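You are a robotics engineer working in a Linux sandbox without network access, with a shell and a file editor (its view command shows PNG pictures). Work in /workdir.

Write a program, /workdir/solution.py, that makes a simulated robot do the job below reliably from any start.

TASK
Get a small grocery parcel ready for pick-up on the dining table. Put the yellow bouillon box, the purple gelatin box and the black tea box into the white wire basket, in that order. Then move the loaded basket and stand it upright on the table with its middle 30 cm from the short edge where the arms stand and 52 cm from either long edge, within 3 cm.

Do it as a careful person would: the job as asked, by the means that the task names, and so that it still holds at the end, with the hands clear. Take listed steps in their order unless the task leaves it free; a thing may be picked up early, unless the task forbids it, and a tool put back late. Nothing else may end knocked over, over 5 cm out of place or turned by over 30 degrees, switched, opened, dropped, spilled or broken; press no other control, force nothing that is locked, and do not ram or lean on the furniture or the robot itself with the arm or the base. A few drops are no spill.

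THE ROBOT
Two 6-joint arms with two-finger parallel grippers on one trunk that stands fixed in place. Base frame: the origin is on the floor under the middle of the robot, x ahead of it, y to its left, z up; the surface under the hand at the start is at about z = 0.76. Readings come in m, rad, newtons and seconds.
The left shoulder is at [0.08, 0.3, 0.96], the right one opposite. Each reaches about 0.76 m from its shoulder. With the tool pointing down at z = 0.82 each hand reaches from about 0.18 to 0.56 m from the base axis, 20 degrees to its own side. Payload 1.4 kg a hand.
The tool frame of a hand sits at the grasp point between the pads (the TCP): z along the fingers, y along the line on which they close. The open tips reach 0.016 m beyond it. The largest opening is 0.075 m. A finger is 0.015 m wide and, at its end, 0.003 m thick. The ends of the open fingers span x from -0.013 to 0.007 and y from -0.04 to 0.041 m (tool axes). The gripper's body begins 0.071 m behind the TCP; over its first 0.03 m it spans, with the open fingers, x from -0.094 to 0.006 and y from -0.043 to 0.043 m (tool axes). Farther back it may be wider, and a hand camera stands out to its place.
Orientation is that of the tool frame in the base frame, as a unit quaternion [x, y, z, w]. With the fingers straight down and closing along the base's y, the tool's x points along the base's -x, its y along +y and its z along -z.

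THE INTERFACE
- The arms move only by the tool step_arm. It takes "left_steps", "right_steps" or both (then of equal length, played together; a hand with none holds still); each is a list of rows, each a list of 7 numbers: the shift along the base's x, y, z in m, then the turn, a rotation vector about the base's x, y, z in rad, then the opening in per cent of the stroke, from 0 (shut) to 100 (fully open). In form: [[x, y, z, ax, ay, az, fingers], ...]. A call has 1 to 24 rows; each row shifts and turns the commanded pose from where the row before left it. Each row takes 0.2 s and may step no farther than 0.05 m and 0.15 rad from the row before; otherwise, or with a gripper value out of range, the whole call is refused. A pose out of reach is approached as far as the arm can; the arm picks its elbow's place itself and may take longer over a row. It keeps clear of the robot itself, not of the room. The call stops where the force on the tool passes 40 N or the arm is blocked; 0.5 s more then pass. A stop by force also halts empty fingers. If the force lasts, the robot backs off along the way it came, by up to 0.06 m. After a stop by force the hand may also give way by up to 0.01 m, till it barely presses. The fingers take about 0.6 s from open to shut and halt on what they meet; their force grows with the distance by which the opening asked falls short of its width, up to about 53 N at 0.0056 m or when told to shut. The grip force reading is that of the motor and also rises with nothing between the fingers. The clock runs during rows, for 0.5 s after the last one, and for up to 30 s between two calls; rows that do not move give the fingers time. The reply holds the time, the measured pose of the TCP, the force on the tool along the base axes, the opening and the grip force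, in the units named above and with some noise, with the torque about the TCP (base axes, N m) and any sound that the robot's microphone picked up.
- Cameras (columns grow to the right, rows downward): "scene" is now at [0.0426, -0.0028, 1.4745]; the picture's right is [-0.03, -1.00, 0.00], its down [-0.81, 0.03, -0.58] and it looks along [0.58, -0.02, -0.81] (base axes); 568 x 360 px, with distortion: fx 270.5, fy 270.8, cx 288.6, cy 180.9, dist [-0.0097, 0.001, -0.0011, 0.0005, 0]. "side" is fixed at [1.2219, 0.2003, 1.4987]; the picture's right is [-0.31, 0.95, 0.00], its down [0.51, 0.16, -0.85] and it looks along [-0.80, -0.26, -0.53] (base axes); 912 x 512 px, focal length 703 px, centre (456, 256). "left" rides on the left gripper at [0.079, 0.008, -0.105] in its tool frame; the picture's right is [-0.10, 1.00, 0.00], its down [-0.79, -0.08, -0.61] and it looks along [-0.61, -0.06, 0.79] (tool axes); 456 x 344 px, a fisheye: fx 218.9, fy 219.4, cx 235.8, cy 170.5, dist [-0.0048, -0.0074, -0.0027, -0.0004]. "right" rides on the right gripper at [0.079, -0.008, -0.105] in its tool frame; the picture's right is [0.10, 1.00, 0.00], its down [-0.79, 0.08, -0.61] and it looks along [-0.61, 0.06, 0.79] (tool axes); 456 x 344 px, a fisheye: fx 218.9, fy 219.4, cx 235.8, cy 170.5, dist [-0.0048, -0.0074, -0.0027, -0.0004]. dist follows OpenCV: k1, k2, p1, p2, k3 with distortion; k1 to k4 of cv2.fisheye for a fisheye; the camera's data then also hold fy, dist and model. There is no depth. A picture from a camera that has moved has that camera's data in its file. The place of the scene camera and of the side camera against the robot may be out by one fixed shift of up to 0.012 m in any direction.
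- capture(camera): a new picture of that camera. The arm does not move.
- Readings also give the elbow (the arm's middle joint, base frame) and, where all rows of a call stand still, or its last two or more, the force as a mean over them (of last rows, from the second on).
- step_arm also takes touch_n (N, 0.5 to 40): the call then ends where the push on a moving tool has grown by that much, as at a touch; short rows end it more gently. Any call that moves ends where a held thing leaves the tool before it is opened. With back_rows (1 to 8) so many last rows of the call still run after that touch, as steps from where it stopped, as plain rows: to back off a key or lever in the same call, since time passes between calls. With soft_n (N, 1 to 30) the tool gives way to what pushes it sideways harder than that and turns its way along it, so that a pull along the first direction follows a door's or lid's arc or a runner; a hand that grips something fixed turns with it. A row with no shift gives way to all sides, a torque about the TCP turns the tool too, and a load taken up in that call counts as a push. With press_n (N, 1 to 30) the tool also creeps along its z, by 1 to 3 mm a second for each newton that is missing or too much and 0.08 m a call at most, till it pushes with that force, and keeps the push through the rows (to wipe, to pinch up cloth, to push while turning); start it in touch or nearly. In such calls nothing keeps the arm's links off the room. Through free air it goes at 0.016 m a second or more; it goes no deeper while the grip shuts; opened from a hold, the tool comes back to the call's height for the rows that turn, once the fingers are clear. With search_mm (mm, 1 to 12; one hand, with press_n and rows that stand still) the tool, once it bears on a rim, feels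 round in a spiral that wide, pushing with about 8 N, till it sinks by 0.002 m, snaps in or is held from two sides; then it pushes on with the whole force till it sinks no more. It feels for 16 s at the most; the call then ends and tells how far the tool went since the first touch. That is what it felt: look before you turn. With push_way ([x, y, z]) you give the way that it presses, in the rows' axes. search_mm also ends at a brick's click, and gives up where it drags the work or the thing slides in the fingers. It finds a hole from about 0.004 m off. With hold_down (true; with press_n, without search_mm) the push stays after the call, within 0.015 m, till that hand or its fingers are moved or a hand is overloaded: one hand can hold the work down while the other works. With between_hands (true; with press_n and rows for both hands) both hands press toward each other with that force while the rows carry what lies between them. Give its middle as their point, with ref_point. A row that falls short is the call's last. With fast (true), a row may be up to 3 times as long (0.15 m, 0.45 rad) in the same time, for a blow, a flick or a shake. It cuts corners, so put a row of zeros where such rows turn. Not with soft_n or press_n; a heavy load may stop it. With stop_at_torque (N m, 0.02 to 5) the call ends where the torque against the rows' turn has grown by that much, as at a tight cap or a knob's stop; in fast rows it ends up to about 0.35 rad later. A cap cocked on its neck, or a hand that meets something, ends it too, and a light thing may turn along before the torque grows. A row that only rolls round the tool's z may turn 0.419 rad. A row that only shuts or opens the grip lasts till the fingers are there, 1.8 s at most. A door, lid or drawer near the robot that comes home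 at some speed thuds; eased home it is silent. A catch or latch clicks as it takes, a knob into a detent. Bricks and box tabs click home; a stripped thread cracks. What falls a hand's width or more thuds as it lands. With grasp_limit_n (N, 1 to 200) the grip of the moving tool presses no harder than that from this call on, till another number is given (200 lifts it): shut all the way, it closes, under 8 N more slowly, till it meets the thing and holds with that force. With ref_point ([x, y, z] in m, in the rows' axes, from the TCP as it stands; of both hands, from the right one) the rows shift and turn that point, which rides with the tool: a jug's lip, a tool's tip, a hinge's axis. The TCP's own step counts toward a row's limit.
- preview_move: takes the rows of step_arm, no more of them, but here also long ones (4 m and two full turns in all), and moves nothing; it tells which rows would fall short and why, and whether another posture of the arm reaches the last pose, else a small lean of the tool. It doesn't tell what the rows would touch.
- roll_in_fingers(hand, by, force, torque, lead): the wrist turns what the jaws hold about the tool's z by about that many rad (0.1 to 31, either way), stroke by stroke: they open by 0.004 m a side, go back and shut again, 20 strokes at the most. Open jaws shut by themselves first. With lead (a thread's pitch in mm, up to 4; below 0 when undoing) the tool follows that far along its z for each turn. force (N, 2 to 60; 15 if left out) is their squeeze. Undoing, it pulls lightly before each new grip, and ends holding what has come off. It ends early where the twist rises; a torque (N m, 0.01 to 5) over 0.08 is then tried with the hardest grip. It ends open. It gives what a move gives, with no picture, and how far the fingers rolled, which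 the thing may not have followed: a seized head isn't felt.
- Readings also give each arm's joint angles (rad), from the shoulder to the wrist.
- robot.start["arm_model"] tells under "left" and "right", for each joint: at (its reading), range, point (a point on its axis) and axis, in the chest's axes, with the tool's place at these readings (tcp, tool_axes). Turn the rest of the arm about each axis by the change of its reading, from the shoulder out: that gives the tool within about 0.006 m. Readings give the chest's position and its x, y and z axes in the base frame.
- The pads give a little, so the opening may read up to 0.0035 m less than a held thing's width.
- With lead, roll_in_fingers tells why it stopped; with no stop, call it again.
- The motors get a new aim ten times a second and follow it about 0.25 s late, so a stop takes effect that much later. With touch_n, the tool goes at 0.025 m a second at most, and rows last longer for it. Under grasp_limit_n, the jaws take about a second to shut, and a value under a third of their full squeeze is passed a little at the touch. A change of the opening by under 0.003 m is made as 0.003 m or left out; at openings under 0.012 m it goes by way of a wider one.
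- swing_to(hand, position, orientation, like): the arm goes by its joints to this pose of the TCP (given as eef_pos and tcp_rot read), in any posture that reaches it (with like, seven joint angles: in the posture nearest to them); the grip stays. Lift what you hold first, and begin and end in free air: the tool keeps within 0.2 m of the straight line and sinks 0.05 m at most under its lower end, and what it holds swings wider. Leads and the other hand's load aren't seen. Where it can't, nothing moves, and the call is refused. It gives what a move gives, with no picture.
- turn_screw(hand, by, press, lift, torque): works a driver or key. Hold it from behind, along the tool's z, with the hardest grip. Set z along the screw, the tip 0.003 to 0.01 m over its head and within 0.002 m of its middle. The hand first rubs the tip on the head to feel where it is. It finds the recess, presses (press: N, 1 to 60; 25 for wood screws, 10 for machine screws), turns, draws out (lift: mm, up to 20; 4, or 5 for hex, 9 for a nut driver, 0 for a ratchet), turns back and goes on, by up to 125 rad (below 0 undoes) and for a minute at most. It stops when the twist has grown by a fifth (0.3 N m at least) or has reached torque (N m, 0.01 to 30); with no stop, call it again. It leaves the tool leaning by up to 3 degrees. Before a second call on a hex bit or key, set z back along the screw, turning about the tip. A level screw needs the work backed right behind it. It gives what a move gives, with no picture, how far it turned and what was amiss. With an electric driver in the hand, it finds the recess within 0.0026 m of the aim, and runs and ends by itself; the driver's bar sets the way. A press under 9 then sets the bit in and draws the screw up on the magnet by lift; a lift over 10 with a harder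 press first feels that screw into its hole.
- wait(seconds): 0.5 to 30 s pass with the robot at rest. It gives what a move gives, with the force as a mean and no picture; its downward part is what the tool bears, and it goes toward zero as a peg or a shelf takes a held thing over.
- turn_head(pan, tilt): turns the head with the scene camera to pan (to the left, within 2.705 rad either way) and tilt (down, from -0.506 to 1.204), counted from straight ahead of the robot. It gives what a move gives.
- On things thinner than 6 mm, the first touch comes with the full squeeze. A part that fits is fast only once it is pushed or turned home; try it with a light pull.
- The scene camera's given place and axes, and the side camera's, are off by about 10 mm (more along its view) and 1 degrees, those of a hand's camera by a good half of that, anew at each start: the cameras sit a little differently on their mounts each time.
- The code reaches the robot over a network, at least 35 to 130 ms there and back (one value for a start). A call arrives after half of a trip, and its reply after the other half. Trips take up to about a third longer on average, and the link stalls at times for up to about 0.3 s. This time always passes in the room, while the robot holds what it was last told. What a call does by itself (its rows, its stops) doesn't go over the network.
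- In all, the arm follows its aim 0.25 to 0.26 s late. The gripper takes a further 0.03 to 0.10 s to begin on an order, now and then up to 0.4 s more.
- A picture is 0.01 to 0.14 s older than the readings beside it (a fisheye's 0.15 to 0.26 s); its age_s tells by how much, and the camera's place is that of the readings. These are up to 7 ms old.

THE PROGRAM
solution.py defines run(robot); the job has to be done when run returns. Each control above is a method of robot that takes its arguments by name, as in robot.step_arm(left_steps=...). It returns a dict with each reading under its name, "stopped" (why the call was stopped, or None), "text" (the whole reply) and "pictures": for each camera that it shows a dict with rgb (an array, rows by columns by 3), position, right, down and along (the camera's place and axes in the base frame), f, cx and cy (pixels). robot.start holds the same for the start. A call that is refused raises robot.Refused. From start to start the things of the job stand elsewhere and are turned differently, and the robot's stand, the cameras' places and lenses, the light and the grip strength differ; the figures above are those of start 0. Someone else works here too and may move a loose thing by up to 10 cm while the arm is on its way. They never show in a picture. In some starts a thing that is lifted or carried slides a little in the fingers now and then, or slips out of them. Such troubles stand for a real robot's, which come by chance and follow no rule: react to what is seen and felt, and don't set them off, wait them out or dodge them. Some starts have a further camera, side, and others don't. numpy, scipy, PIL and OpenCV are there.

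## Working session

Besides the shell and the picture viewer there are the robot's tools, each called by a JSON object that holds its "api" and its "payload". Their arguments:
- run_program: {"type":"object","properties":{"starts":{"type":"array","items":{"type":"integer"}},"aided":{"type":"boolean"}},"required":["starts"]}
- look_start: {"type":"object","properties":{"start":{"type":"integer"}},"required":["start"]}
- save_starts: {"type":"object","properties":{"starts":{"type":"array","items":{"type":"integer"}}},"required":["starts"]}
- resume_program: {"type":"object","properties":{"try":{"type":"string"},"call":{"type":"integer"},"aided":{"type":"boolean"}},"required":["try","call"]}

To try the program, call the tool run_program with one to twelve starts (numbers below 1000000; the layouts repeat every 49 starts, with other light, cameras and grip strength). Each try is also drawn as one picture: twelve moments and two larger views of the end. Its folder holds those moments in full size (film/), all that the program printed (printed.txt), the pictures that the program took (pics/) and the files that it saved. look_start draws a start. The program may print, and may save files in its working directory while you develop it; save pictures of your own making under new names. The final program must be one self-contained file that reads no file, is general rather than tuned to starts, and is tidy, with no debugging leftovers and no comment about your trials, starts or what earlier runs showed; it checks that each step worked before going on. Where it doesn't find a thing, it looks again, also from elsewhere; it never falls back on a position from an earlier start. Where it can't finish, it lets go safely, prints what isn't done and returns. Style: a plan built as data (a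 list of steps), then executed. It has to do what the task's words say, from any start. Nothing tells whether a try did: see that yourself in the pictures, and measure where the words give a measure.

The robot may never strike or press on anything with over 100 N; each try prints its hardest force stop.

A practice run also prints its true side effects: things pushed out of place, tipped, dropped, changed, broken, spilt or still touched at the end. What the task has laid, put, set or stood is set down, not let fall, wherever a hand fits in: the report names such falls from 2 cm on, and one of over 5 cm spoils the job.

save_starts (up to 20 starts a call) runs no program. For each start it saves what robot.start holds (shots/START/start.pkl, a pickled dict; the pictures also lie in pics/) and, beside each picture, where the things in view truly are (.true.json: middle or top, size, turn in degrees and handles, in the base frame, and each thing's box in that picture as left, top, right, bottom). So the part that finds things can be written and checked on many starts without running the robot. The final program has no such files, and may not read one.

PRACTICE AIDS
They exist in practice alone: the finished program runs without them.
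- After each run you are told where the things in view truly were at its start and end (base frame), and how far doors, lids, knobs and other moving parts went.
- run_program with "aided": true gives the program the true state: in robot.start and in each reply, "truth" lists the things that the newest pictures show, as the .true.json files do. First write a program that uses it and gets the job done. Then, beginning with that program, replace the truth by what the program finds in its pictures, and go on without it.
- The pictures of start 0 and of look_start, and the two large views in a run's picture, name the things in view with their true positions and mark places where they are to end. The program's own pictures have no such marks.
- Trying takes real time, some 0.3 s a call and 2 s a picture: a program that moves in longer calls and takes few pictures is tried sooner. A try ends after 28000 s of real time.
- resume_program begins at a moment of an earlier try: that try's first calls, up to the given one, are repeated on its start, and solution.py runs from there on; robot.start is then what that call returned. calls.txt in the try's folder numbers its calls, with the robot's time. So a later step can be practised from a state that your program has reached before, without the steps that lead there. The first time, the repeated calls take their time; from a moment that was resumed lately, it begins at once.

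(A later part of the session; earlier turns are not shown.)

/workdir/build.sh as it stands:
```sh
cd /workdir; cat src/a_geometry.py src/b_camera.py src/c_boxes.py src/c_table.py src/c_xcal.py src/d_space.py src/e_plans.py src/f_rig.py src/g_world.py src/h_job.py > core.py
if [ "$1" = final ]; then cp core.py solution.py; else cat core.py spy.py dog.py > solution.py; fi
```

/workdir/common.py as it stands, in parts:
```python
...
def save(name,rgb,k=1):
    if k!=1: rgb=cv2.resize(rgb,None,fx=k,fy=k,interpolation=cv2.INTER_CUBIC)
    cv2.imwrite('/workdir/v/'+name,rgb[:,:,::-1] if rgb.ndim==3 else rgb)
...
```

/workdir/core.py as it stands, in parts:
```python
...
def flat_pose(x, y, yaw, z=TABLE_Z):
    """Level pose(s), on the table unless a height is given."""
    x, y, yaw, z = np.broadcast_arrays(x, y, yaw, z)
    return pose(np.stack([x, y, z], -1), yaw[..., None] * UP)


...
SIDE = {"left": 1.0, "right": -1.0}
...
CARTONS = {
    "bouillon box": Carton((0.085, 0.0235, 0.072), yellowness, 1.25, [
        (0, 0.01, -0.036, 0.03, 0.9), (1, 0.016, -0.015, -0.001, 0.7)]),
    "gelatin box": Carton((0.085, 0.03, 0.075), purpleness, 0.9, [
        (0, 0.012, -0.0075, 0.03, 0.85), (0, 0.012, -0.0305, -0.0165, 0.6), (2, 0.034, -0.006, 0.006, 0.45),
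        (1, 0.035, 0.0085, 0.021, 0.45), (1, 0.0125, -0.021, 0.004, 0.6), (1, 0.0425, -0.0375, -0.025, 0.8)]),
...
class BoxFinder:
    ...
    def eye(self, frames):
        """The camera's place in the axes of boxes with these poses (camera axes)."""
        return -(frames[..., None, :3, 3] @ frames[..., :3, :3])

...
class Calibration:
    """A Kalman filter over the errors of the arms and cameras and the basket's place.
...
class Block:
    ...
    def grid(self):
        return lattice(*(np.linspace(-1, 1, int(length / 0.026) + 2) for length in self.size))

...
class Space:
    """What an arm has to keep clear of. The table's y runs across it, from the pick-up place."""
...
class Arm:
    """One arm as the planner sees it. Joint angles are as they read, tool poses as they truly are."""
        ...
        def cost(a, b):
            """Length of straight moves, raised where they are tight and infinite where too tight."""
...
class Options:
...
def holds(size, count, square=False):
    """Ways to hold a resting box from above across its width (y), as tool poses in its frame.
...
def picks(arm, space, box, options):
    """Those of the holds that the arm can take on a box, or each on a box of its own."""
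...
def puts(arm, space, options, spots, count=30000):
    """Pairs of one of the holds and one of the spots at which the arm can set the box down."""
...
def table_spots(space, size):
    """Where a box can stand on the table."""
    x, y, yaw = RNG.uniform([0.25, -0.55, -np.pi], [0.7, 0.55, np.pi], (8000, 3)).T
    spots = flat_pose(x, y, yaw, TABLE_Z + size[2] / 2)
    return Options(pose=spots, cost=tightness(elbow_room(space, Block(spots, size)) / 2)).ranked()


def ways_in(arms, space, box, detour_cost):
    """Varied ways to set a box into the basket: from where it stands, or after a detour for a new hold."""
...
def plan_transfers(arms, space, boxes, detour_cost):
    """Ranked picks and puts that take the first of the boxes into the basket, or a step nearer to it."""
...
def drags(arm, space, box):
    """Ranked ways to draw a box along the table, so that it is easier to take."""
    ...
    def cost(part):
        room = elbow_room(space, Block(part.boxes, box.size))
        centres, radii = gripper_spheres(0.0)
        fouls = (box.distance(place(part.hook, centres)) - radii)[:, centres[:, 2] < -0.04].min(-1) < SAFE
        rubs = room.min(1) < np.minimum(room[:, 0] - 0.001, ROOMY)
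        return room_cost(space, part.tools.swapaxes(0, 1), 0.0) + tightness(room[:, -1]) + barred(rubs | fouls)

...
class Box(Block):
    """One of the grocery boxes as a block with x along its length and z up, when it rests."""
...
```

```bash
cd /tmp/mk; for n in 14 26 13 41; do echo "-- $n"; grep -E "TRANSFER|DRAG|CARRY|TROUBLE" plain/$n.txt | head -12 | cut -c1-150; done; echo; head -4 s1/41.txt; grep -E "TRANSFER|DRAG|CARRY|TROUBLE" s1/41.txt | head -8 | cut -c1-150; grep -h TROUBLE s1/*.txt | cut -d' ' -f2- | sort | uniq -c; grep -c TROUBLE s1/*.txt | grep -v ':0'
```

```text
-- 14
52 TRANSFER bou right c2.4 tilt 44 rise 56 askew [ 0.  0. -0.] (0.395,-0.265,0.802,91)
98 TRANSFER gel right c3.0 tilt 12 rise 54 askew [0. 0. 0.] (0.468,-0.241,0.803,-74)
139 CARRY (0.426,-0.169,0.760,0) (0.460,-0.003,0.760,-1) [0.0, 0.1]
177 DRAG tea right c-11.4 (0.682,-0.421,0.797,-96) (0.573,-0.396,0.797,-68) tip [ 18.   0. -11.] tilt 54 roll 0.44
208 DRAG tea right c-7.6 (0.563,-0.380,0.797,-96) (0.447,-0.378,0.797,-64) tip [ 17.  -1. -12.] tilt 48 roll -0.75
240 TRANSFER tea right c-0.4 tilt 23 rise 52 askew [0. 0. 0.] (0.454,0.062,0.803,-98)
257 TROUBLE the fingers did not get a hold on it
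265 TRANSFER tea right c-0.3 tilt 24 rise 51 askew [-0. -0. -0.] (0.456,0.056,0.803,-100)
280 TROUBLE the fingers did not get a hold on it
288 TRANSFER tea right c-0.4 tilt 23 rise 57 askew [ 0. -0.  0.] (0.446,0.047,0.803,-89)
306 TROUBLE the fingers did not get a hold on it
314 TRANSFER tea right c-0.4 tilt 24 rise 56 askew [ 0.  0. -0.] (0.448,0.050,0.803,-109)
-- 26
54 TRANSFER bou left c4.4 tilt 49 rise 49 askew [ 0.  0. -0.] (0.490,-0.133,0.802,90)
95 TRANSFER gel right c4.2 tilt 8 rise 57 askew [0. 0. 0.] (0.442,-0.054,0.803,-98)
135 DRAG tea right c-9.6 (0.677,-0.322,0.797,73) (0.574,-0.317,0.797,36) tip [ 18.  -2. -12.] tilt 54 roll -0.05
166 TRANSFER tea right c0.8 tilt 27 rise 51 askew [ 0. -0.  0.] (0.448,0.075,0.803,86)
183 TROUBLE the fingers did not get a hold on it
190 TRANSFER tea right c0.7 tilt 24 rise 57 askew [0. 0. 0.] (0.471,0.074,0.803,76)
207 TROUBLE the fingers did not get a hold on it
214 TRANSFER tea right c1.0 tilt 27 rise 52 askew [ 0. -0.  0.] (0.449,0.078,0.803,91)
231 TROUBLE the fingers did not get a hold on it
238 TRANSFER tea right c0.2 tilt 23 rise 47 askew [0. 0. 0.] (0.460,0.068,0.803,81)
254 TROUBLE the fingers did not get a hold on it
261 TRANSFER tea right c0.5 tilt 23 rise 56 askew [0. 0. 0.] (0.473,0.073,0.803,72)
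-- 13
53 TRANSFER bou left c4.5 tilt 50 rise 54 askew [-0.  0. -0.] (0.515,-0.013,0.802,-74)
95 TRANSFER gel right c4.0 tilt 20 rise 56 askew [-0. -0.  0.] (0.456,-0.053,0.803,102)
137 DRAG tea right c-8.4 (0.653,-0.372,0.797,102) (0.536,-0.357,0.797,130) tip [ 18.  -7. -12.] tilt 54 roll 0.12
169 TRANSFER tea right c1.7 tilt 40 rise 56 askew [-0. -0. -0.] (0.477,0.120,0.803,-120)
185 TROUBLE the fingers did not get a hold on it
192 TRANSFER tea right c1.7 tilt 49 rise 56 askew [-0. -0. -0.] (0.477,0.124,0.803,-119)
209 TROUBLE the fingers did not get a hold on it
216 TRANSFER tea right c2.1 tilt 54 rise 54 askew [ 0. -0.  0.] (0.488,0.122,0.803,-123)
256 CARRY (0.480,0.043,0.760,0) (0.690,0.030,0.760,0) [0.3, 0.3]
-- 41
54 TRANSFER bou right c5.0 tilt 47 rise 57 askew [0. 0. 0.] (0.619,-0.082,0.802,48)
98 TRANSFER gel right c4.6 tilt 10 rise 55 askew [ 0. -0.  0.] (0.544,-0.162,0.803,-81)
137 CARRY (0.579,-0.201,0.760,0) (0.518,-0.008,0.760,2) [0.1, 0.1]
176 DRAG tea right c-10.2 (0.737,-0.403,0.797,94) (0.624,-0.404,0.797,116) tip [17. -0. -8.] tilt 53 roll -1.66
209 DRAG tea right c-7.8 (0.615,-0.392,0.797,93) (0.526,-0.365,0.797,126) tip [ 18.  -5. -13.] tilt 53 roll 0.10
219 TROUBLE things are not seen where they were
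227 DRAG tea right c-8.6 (0.634,-0.395,0.797,95) (0.515,-0.396,0.797,122) tip [ 18.   3. -12.] tilt 54 roll -0.01
258 TRANSFER tea right c0.3 tilt 7 rise 55 askew [-0. -0.  0.] (0.508,-0.094,0.803,99)
275 TROUBLE the fingers did not get a hold on it
282 TRANSFER tea right c0.7 tilt 1 rise 57 askew [0. 0. 0.] (0.523,-0.092,0.803,90)
299 TROUBLE the fingers did not get a hold on it
306 TRANSFER tea right c1.0 tilt 8 rise 52 askew [-0. -0.  0.] (0.506,-0.093,0.803,103)

== 41
    bouillon box [0.533 0.136] 48
    gelatin box [ 0.46  -0.467] 12
    tea box [ 0.783 -0.446] 98
54 TRANSFER bou right c5.7 tilt 46 rise 51 askew [ 0. -0.  0.] (0.554,-0.088,0.802,84)
100 TRANSFER gel right c3.8 tilt 50 rise 57 askew [0. 0. 0.] (0.598,-0.160,0.803,72)
142 CARRY (0.579,-0.201,0.760,0) (0.518,-0.008,0.760,2) [0.2, 0.1]
182 DRAG tea right c0.9 (0.783,-0.446,0.797,98) (0.793,-0.380,0.797,102) tip [10. 12. -3.] tilt 67 roll 1.68
209 TROUBLE it can be neither taken nor drawn nearer
214 TROUBLE it can be neither taken nor drawn nearer
219 TROUBLE it can be neither taken nor drawn nearer
224 DRAG tea right c2.6 (0.797,-0.389,0.797,98) (0.764,-0.317,0.797,80) tip [ 8. 10. -3.] tilt 68 roll 1.79
     22 TROUBLE it can be neither taken nor drawn nearer
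      8 TROUBLE the fingers did not get a hold on it
      3 TROUBLE things are not seen where they were
s1/12.txt:5
s1/13.txt:1
s1/35.txt:2
s1/41.txt:18
s1/48.txt:1
s1/6.txt:1
s1/9.txt:5
```

```bash
cd /workdir && sh build.sh final && cmp core.py solution.py && grep -c "spy\|truth" solution.py; cp solution.py /tmp/final_023.py; rm -rf /tmp/src_023; cp -r src /tmp/src_023
```

```text
0
```

{"api": "run_program", "payload": {"starts": [1058,1063,1065,1071,1075,1041,1044,1046,1047,1048,1055,1062], "aided": false}}

```text
start 1058: the program ran to its end; ended at 538 s after 274 calls; force stops 0; side effects: none; picture: runs/023_start1058/film.png
truly, at the start (base frame, m): bouillon box middle [0.598, 0.437, 0.796], turned -80.0 degrees; chest basket top [0.502, 0.058, 0.766], turned 0.0 degrees; box of gelatin middle [0.523, -0.273, 0.797], turned 94.0 degrees; box of black tea middle [0.752, -0.326, 0.797], turned -177.0 degrees; freezer basket middle [0.502, 0.058, 0.845], turned 0.0 degrees; dining table top [1.41, -0.02, 0.76], turned -90.0 degrees
truly, at the end (base frame, m): bouillon box middle [0.534, 0.171, 0.802], turned -129.0 degrees; chest basket top [0.502, 0.058, 0.766], turned 0.0 degrees; box of gelatin middle [0.463, 0.091, 0.803], turned 110.0 degrees; box of black tea middle [0.519, -0.401, 0.797], turned 101.0 degrees; freezer basket middle [0.502, 0.058, 0.845], turned 0.0 degrees; dining table top [1.41, -0.02, 0.76], turned -90.0 degrees
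the tea box in the basket: it can be neither taken nor drawn nearer
the tea box in the basket: it can be neither taken nor drawn nearer
the tea box in the basket: it can be neither taken nor drawn nearer
the tea box in the basket: it can be neither taken nor drawn nearer
the tea box in the basket: it can be neither taken nor drawn nearer
the tea box in the basket: it can be neither taken nor drawn nearer
the tea box in the basket: it can be neither taken nor drawn nearer
the tea box in the basket: it can be neither taken nor drawn nearer
the tea box in the basket: it can be neither taken nor drawn nearer
the tea box in the basket: it can be neither taken nor drawn nearer
the tea box in the basket: it can be neither taken nor drawn nearer
the tea box in the basket: it can be neither taken nor drawn nearer
the tea box in the basket: it can be neither taken nor drawn nearer
the tea box in the basket: it can be neither taken nor drawn nearer
the tea box in the basket: it can be neither taken nor drawn nearer
the tea box in the basket: it can be neither taken nor drawn nearer
the tea box in the basket: it can be neither taken nor drawn nearer
the tea box in the basket: it can be neither taken nor drawn nearer
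the tea box in the basket: it can be neither taken nor drawn nearer
Not done: the tea box in the basket; the loaded basket at the pick-up place

start 1063: the program ran to its end; ended at 370 s after 212 calls; force stops 0; side effects: none; picture: runs/023_start1063/film.png
truly, at the start (base frame, m): bouillon box middle [0.587, 0.365, 0.796], turned 101.0 degrees; chest basket top [0.575, 0.056, 0.766], turned 0.0 degrees; box of gelatin middle [0.448, -0.21, 0.797], turned 31.0 degrees; box of black tea middle [0.628, -0.361, 0.797], turned 160.0 degrees; freezer basket middle [0.575, 0.056, 0.845], turned 0.0 degrees; dining table top [1.36, -0.07, 0.76], turned -90.0 degrees
truly, at the end (base frame, m): bouillon box middle [0.676, -0.183, 0.802], turned 118.0 degrees; chest basket top [0.645, -0.072, 0.766], turned 1.0 degrees; box of gelatin middle [0.618, 0.033, 0.803], turned 74.0 degrees; box of black tea middle [0.668, -0.046, 0.803], turned -110.0 degrees; freezer basket middle [0.645, -0.072, 0.845], turned 1.0 degrees; dining table top [1.36, -0.07, 0.76], turned -90.0 degrees
Done: the three boxes are in the basket, and it stands at the pick-up place.

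start 1065: the program ran to its end; ended at 496 s after 290 calls; force stops 0; side effects: none; picture: runs/023_start1065/film.png
truly, at the start (base frame, m): bouillon box middle [0.441, 0.308, 0.796], turned -178.0 degrees; chest basket top [0.421, -0.169, 0.766], turned 0.0 degrees; box of gelatin middle [0.448, -0.404, 0.797], turned 167.0 degrees; box of black tea middle [0.626, -0.314, 0.797], turned 8.0 degrees; freezer basket middle [0.421, -0.169, 0.845], turned 0.0 degrees
truly, at the end (base frame, m): bouillon box middle [0.632, -0.054, 0.802], turned 116.0 degrees; chest basket top [0.593, -0.017, 0.766], turned 2.0 degrees; box of gelatin middle [0.573, -0.121, 0.803], turned 101.0 degrees; box of black tea middle [0.582, 0.059, 0.803], turned 72.0 degrees; freezer basket middle [0.593, -0.017, 0.845], turned 2.0 degrees; dining table top [1.31, -0.02, 0.76], turned -90.0 degrees
Done: the three boxes are in the basket, and it stands at the pick-up place.

start 1071: the program ran to its end; ended at 498 s after 275 calls; force stops 0; side effects: none; picture: runs/023_start1071/film.png
truly, at the start (base frame, m): bouillon box middle [0.568, 0.492, 0.796], turned -71.0 degrees; chest basket top [0.647, 0.209, 0.766], turned 0.0 degrees; box of gelatin middle [0.484, 0.01, 0.797], turned -137.0 degrees; box of black tea middle [0.605, -0.078, 0.797], turned -125.0 degrees; freezer basket middle [0.647, 0.209, 0.845], turned 0.0 degrees; dining table top [1.41, 0.03, 0.76], turned -90.0 degrees
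truly, at the end (base frame, m): bouillon box middle [0.74, 0.14, 0.802], turned 49.0 degrees; chest basket top [0.695, 0.028, 0.766], turned 0.0 degrees; box of gelatin middle [0.687, -0.078, 0.803], turned 106.0 degrees; box of black tea middle [0.715, 0.012, 0.803], turned -58.0 degrees; freezer basket middle [0.695, 0.028, 0.845], turned 0.0 degrees; dining table top [1.41, 0.03, 0.76], turned -90.0 degrees
the tea box in the basket: things are not seen where they were
Done: the three boxes are in the basket, and it stands at the pick-up place.

start 1075: the program ran to its end; ended at 598 s after 282 calls; force stops 0; side effects: none; picture: runs/023_start1075/film.png
truly, at the start (base frame, m): bouillon box middle [0.541, 0.144, 0.796], turned -142.0 degrees; chest basket top [0.485, -0.15, 0.766], turned 0.0 degrees; box of gelatin middle [0.448, -0.536, 0.797], turned 3.0 degrees; box of black tea middle [0.464, -0.439, 0.797], turned 83.0 degrees; freezer basket middle [0.485, -0.15, 0.845], turned 0.0 degrees; dining table top [1.36, -0.07, 0.76], turned -90.0 degrees
truly, at the end (base frame, m): bouillon box middle [0.666, 0.037, 0.802], turned -83.0 degrees; chest basket top [0.641, -0.061, 0.766], turned 0.0 degrees; box of gelatin middle [0.605, -0.007, 0.803], turned 109.0 degrees; box of black tea middle [0.639, -0.145, 0.803], turned -91.0 degrees; freezer basket middle [0.641, -0.061, 0.845], turned 0.0 degrees; dining table top [1.36, -0.07, 0.76], turned -90.0 degrees
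the bouillon box in the basket: the gelatin box is nowhere to be seen
the bouillon box in the basket: the gelatin box is nowhere to be seen
the gelatin box in the basket: things are not seen where they were
Done: the three boxes are in the basket, and it stands at the pick-up place.

start 1041: the program ran to its end; ended at 473 s after 272 calls; force stops 0; side effects: none; picture: runs/023_start1041/film.png
truly, at the start (base frame, m): bouillon box middle [0.757, 0.31, 0.796], turned -24.0 degrees; chest basket top [0.555, 0.101, 0.766], turned -45.0 degrees; box of gelatin middle [0.329, -0.241, 0.797], turned -136.0 degrees; box of black tea middle [0.535, -0.271, 0.797], turned 1.0 degrees; freezer basket middle [0.555, 0.101, 0.845], turned -45.0 degrees; dining table top [1.089, -0.693, 0.76], turned -135.0 degrees
truly, at the end (base frame, m): bouillon box middle [0.662, -0.12, 0.802], turned 34.0 degrees; chest basket top [0.572, -0.197, 0.766], turned -29.0 degrees; box of gelatin middle [0.575, -0.154, 0.803], turned -112.0 degrees; box of black tea middle [0.523, -0.265, 0.803], turned 77.0 degrees; freezer basket middle [0.572, -0.197, 0.845], turned -29.0 degrees; dining table top [1.089, -0.693, 0.76], turned -135.0 degrees
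the bouillon box in the basket: things are not seen where they were
Done: the three boxes are in the basket, and it stands at the pick-up place.

start 1044: the program ran to its end; ended at 505 s after 294 calls; force stops 0; side effects: none; picture: runs/023_start1044/film.png
truly, at the start (base frame, m): bouillon box middle [0.491, 0.373, 0.796], turned -152.0 degrees; chest basket top [0.584, 0.089, 0.766], turned 0.0 degrees; box of gelatin middle [0.43, -0.073, 0.797], turned -120.0 degrees; box of black tea middle [0.602, -0.235, 0.797], turned 48.0 degrees; freezer basket middle [0.584, 0.089, 0.845], turned 0.0 degrees; dining table top [1.36, -0.02, 0.76], turned -90.0 degrees
truly, at the end (base frame, m): bouillon box middle [0.661, 0.079, 0.802], turned -123.0 degrees; chest basket top [0.642, -0.024, 0.766], turned 0.0 degrees; box of gelatin middle [0.666, -0.135, 0.803], turned -93.0 degrees; box of black tea middle [0.617, -0.037, 0.803], turned -108.0 degrees; freezer basket middle [0.642, -0.024, 0.845], turned 0.0 degrees; dining table top [1.36, -0.02, 0.76], turned -90.0 degrees
Done: the three boxes are in the basket, and it stands at the pick-up place.

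start 1046: the program ran to its end; ended at 454 s after 230 calls; force stops 0; side effects: none; picture: runs/023_start1046/film.png
truly, at the start (base frame, m): bouillon box middle [0.417, 0.268, 0.796], turned -104.0 degrees; chest basket top [0.486, 0.013, 0.766], turned 0.0 degrees; box of gelatin middle [0.414, -0.398, 0.797], turned -113.0 degrees; box of black tea middle [0.544, -0.421, 0.797], turned 106.0 degrees; freezer basket middle [0.486, 0.013, 0.845], turned 0.0 degrees; dining table top [1.36, -0.02, 0.76], turned -90.0 degrees
truly, at the end (base frame, m): bouillon box middle [0.683, 0.096, 0.802], turned 55.0 degrees; chest basket top [0.643, -0.022, 0.766], turned 0.0 degrees; box of gelatin middle [0.61, 0.02, 0.803], turned -64.0 degrees; box of black tea middle [0.639, -0.102, 0.803], turned 103.0 degrees; freezer basket middle [0.643, -0.022, 0.845], turned 0.0 degrees; dining table top [1.36, -0.02, 0.76], turned -90.0 degrees
Done: the three boxes are in the basket, and it stands at the pick-up place.

start 1047: the program ran to its end; ended at 496 s after 296 calls; force stops 0; side effects: none; picture: runs/023_start1047/film.png
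truly, at the start (base frame, m): bouillon box middle [0.536, 0.225, 0.796], turned 95.0 degrees; chest basket top [0.608, -0.029, 0.766], turned 0.0 degrees; box of gelatin middle [0.519, -0.422, 0.797], turned 76.0 degrees; box of black tea middle [0.69, -0.488, 0.797], turned -167.0 degrees; freezer basket middle [0.608, -0.029, 0.845], turned 0.0 degrees; dining table top [1.41, -0.02, 0.76], turned -90.0 degrees
truly, at the end (base frame, m): bouillon box middle [0.728, 0.104, 0.802], turned -148.0 degrees; chest basket top [0.69, -0.022, 0.766], turned -1.0 degrees; box of gelatin middle [0.667, 0.016, 0.803], turned -80.0 degrees; box of black tea middle [0.696, -0.104, 0.803], turned 105.0 degrees; freezer basket middle [0.69, -0.022, 0.845], turned -1.0 degrees; dining table top [1.41, -0.02, 0.76], turned -90.0 degrees
Done: the three boxes are in the basket, and it stands at the pick-up place.

start 1048: the program ran to its end; ended at 354 s after 205 calls; force stops 0; side effects: none; picture: runs/023_start1048/film.png
truly, at the start (base frame, m): bouillon box middle [0.434, 0.459, 0.796], turned 72.0 degrees; chest basket top [0.404, 0.101, 0.766], turned 0.0 degrees; box of gelatin middle [0.43, -0.285, 0.797], turned 140.0 degrees; box of black tea middle [0.492, -0.175, 0.797], turned -172.0 degrees; freezer basket middle [0.404, 0.101, 0.845], turned 0.0 degrees; dining table top [1.31, -0.02, 0.76], turned -90.0 degrees
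truly, at the end (base frame, m): bouillon box middle [0.631, 0.023, 0.802], turned -130.0 degrees; chest basket top [0.594, -0.019, 0.766], turned 0.0 degrees; box of gelatin middle [0.574, 0.083, 0.803], turned -97.0 degrees; box of black tea middle [0.576, -0.096, 0.803], turned -113.0 degrees; freezer basket middle [0.594, -0.019, 0.845], turned 0.0 degrees; dining table top [1.31, -0.02, 0.76], turned -90.0 degrees
Done: the three boxes are in the basket, and it stands at the pick-up place.

start 1055: the program ran to its end; ended at 425 s after 243 calls; force stops 0; side effects: none; picture: runs/023_start1055/film.png
truly, at the start (base frame, m): bouillon box middle [0.502, 0.337, 0.796], turned 121.0 degrees; chest basket top [0.467, -0.017, 0.766], turned 0.0 degrees; box of gelatin middle [0.521, -0.323, 0.797], turned -157.0 degrees; box of black tea middle [0.677, -0.322, 0.797], turned 73.0 degrees; freezer basket middle [0.467, -0.017, 0.845], turned 0.0 degrees
truly, at the end (base frame, m): bouillon box middle [0.673, -0.121, 0.802], turned 98.0 degrees; chest basket top [0.691, -0.021, 0.766], turned 0.0 degrees; box of gelatin middle [0.719, -0.063, 0.803], turned -93.0 degrees; box of black tea middle [0.685, 0.061, 0.803], turned 88.0 degrees; freezer basket middle [0.691, -0.021, 0.845], turned 0.0 degrees; dining table top [1.41, -0.02, 0.76], turned -90.0 degrees
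Done: the three boxes are in the basket, and it stands at the pick-up place.

start 1062: the program ran to its end; ended at 378 s after 216 calls; force stops 0; side effects: none; picture: runs/023_start1062/film.png
truly, at the start (base frame, m): bouillon box middle [0.392, 0.149, 0.796], turned 102.0 degrees; chest basket top [0.472, -0.115, 0.766], turned 0.0 degrees; box of gelatin middle [0.499, -0.423, 0.797], turned 118.0 degrees; box of black tea middle [0.698, -0.409, 0.797], turned -160.0 degrees; freezer basket middle [0.472, -0.115, 0.845], turned 0.0 degrees; dining table top [1.36, 0.03, 0.76], turned -90.0 degrees
truly, at the end (base frame, m): bouillon box middle [0.661, -0.075, 0.802], turned 122.0 degrees; chest basket top [0.643, 0.027, 0.766], turned 0.0 degrees; box of gelatin middle [0.622, -0.012, 0.803], turned -116.0 degrees; box of black tea middle [0.647, 0.117, 0.803], turned -77.0 degrees; freezer basket middle [0.643, 0.027, 0.845], turned 0.0 degrees; dining table top [1.36, 0.03, 0.76], turned -90.0 degrees
Done: the three boxes are in the basket, and it stands at the pick-up place.
```

```bash
cd /workdir; cat > t39.py <<'E'
from common import *
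from core import *
import core
c=Calibration(); arms=[Arm(h,c) for h in SIDE]
def bx(n,x,y,yaw,z): return Box(flat_pose(x,y,np.radians(yaw),z),CARTONS[n].size,np.eye(4))
sp=Space(flat_pose(.69,-.02,0),flat_pose(.502,.058,0),[bx('bouillon box',.534,.171,-129,.802),bx('gelatin box',.463,.091,110,.803)])
for dx in (0,.005,.01,.015):
    b=bx('tea box',.519+dx,-.401,101,.7975)
    P=picks(arms[1],sp,b,holds(b.size,8000)); W=ways_in(arms,sp,b,3.5); T=plan_transfers(arms,sp,[b],3.5)
    print(dx,'picks',len(P),'ways',len(W),(~W.detour).sum(),W.cost[:1],'plan',len(T),T.cost[:1],T.detour[:1],'drags',len(drags(arms[1],sp,b)))
E
python3 t39.py; grep capture runs/023_start1058/calls.txt | awk '{printf $1" "}' | tail -c 400; echo; grep capture runs/023_start1075/calls.txt | awk '{printf $1" "}' | head -c 400; ls runs/023_start1075/pics | grep png | sed -n 20,75p | tr '\n' ' '
```

```text
0 picks 4859 ways 50 18 [2.8926] plan 12 [2.8612] [False] drags 1
0.005 picks 4696 ways 44 16 [2.4789] plan 17 [2.9616] [False] drags 1
0.01 picks 4534 ways 40 13 [3.185] plan 9 [3.3946] [False] drags 6
0.015 picks 4425 ways 45 14 [2.7376] plan 18 [3.1421] [False] drags 211
35 37 39 41 42 43 45 48 50 53 56 57 62 63 69 71 75 76 81 82 89 94 95 97 100 101 104 105 113 115 119 120 125 126 133 137 138 140 141 143 145 146 148 150 151 153 155 156 158 160 161 163 165 166 168 170 171 173 175 176 178 180 181 183 185 186 188 190 191 193 195 196 198 200 201 203 205 206 208 210 211 213 215 216 218 220 221 223 225 226 228 230 231 233 235 238 239 244 245 253 255 258 259 265 266 273 
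4 5 7 9 11 14 16 18 20 23 24 26 28 30 32 35 37 39 42 43 45 48 49 51 53 55 58 61 63 66 69 70 72 74 77 80 82 86 89 90 92 94 97 99 101 103 106 113 114 118 119 124 126 130 131 134 135 143 146 148 150 152 154 157 158 159 161 163 165 168 169 172 173 178 180 184 185 189 190 196 201 202 204 207 208 211 212 220 222 227 228 231 232 238 242 243 246 247 252 253 255 256 259 260 279 282 044_right.png 046_right.png 049_right.png 053_scene.png 054_scene.png 057_right.png 061_left.png 062_scene.png 065_scene.png 067_left.png 070_left.png 074_right.png 078_left.png 081_left.png 085_right.png 089_left.png 090_scene.png 092_scene.png 094_left.png 098_right.png 102_left.png 104_left.png 109_right.png 113_left.png 114_scene.png 116_scene.png 118_left.png 122_right.png 124_right.png 127_right.png 129_right.png 132_left.png 141_scene.png 142_right.png 146_scene.png 147_right.png 152_right.png 154_right.png 159_scene.png 160_right.png 163_scene.png 164_right.png 172_right.png 176_scene.png 178_right.png 180_scene.png 182_right.png 184_right.png 187_scene.png 188_right.png 189_scene.png 191_scene.png 193_right.png 195_right.png 198_scene.png 199_right.png 
```

View /workdir/runs/023_start1058/film.png

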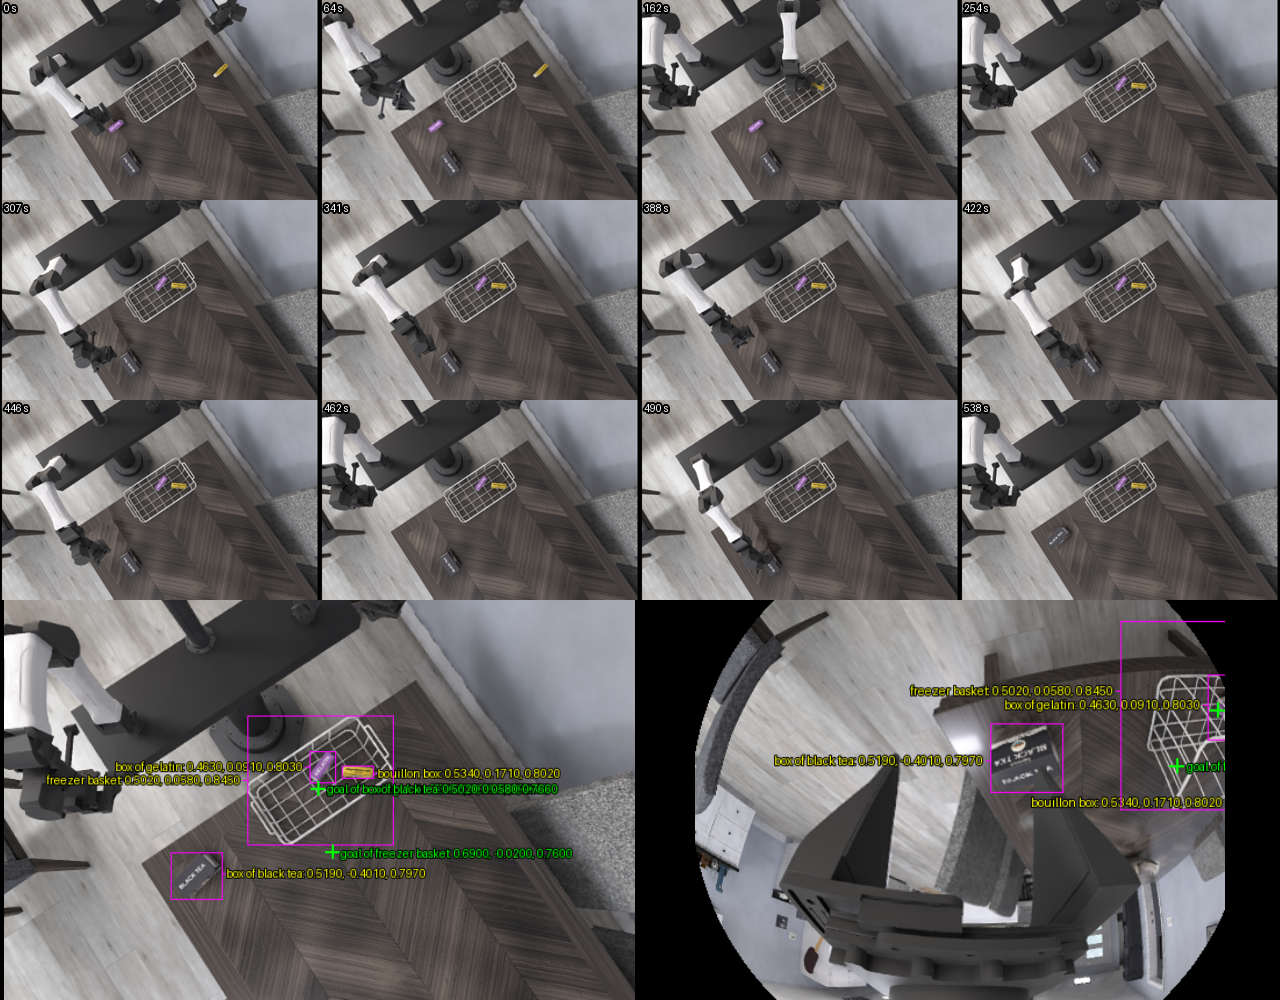

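View /workdir/runs/023_start1075/film.png

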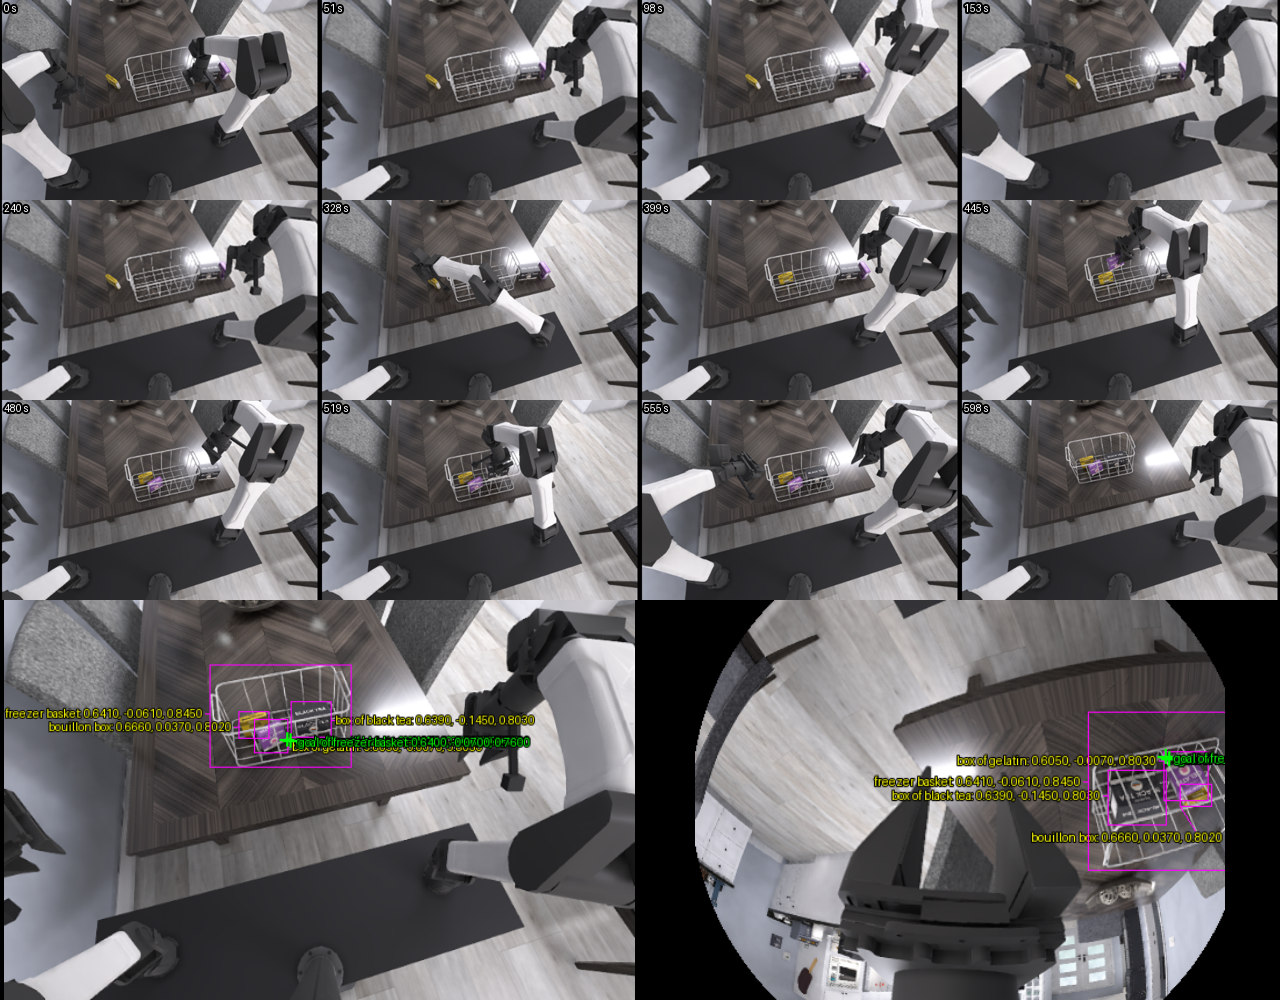

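```bash
cd /workdir && cat > t39.py <<'E'
from common import *
from core import *
import core
c=Calibration(); arms=[Arm(h,c) for h in SIDE]
def bx(n,x,y,yaw,z): return Box(flat_pose(x,y,np.radians(yaw),z),CARTONS[n].size,np.eye(4))
sp=Space(flat_pose(.69,-.02,0),flat_pose(.502,.058,0),[bx('bouillon box',.534,.171,-129,.802),bx('gelatin box',.463,.091,110,.803)])
for dx in (0,.004,.008,.012,.016,.02):
    b=bx('tea box',.752+dx,-.326,-177,.7975)
    P=picks(arms[1],sp,b,holds(b.size,8000)); W=ways_in(arms,sp,b,3.5); T=plan_transfers(arms,sp,[b],3.5)
    F=puts(arms[1],sp,P,table_spots(sp,b.size))
    print(dx,'picks',len(P),np.degrees(np.arccos(-P.pick[:,2,2])).min(initial=99).round(),'ways',len(W),(~W.detour).sum(),W.cost[:1],'plan',len(T),T.cost[:1],T.detour[:1],'drags',len(drags(arms[1],sp,b)),'free',len(F))
E
python3 t39.py; python3 - <<'E'
from common import *
ims=[]
for n in ('044_right','046_right','049_right','053_scene','057_right','074_right','085_right','098_right','109_right','122_right','124_right','127_right'):
    im=cv2.imread(f'runs/023_start1075/pics/{n}.png')[:,:,::-1].copy(); im=im[:,-456:].copy(); cv2.putText(im,n,(5,15),0,.5,(0,255,0),1); ims.append(im)
save('m.png',grid(ims,4))
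E
```

```text
0 picks 279 47.0 ways 32 0 [4.0052] plan 0 [] [] drags 0 free 7514
0.004 picks 230 49.0 ways 28 0 [3.8818] plan 0 [] [] drags 0 free 7404
0.008 picks 210 49.0 ways 30 0 [3.9255] plan 0 [] [] drags 0 free 7136
0.012 picks 153 51.0 ways 26 0 [4.1353] plan 0 [] [] drags 0 free 7610
0.016 picks 135 52.0 ways 25 0 [3.828] plan 0 [] [] drags 0 free 7044
0.02 picks 105 52.0 ways 28 0 [3.6552] plan 0 [] [] drags 0 free 7447
```

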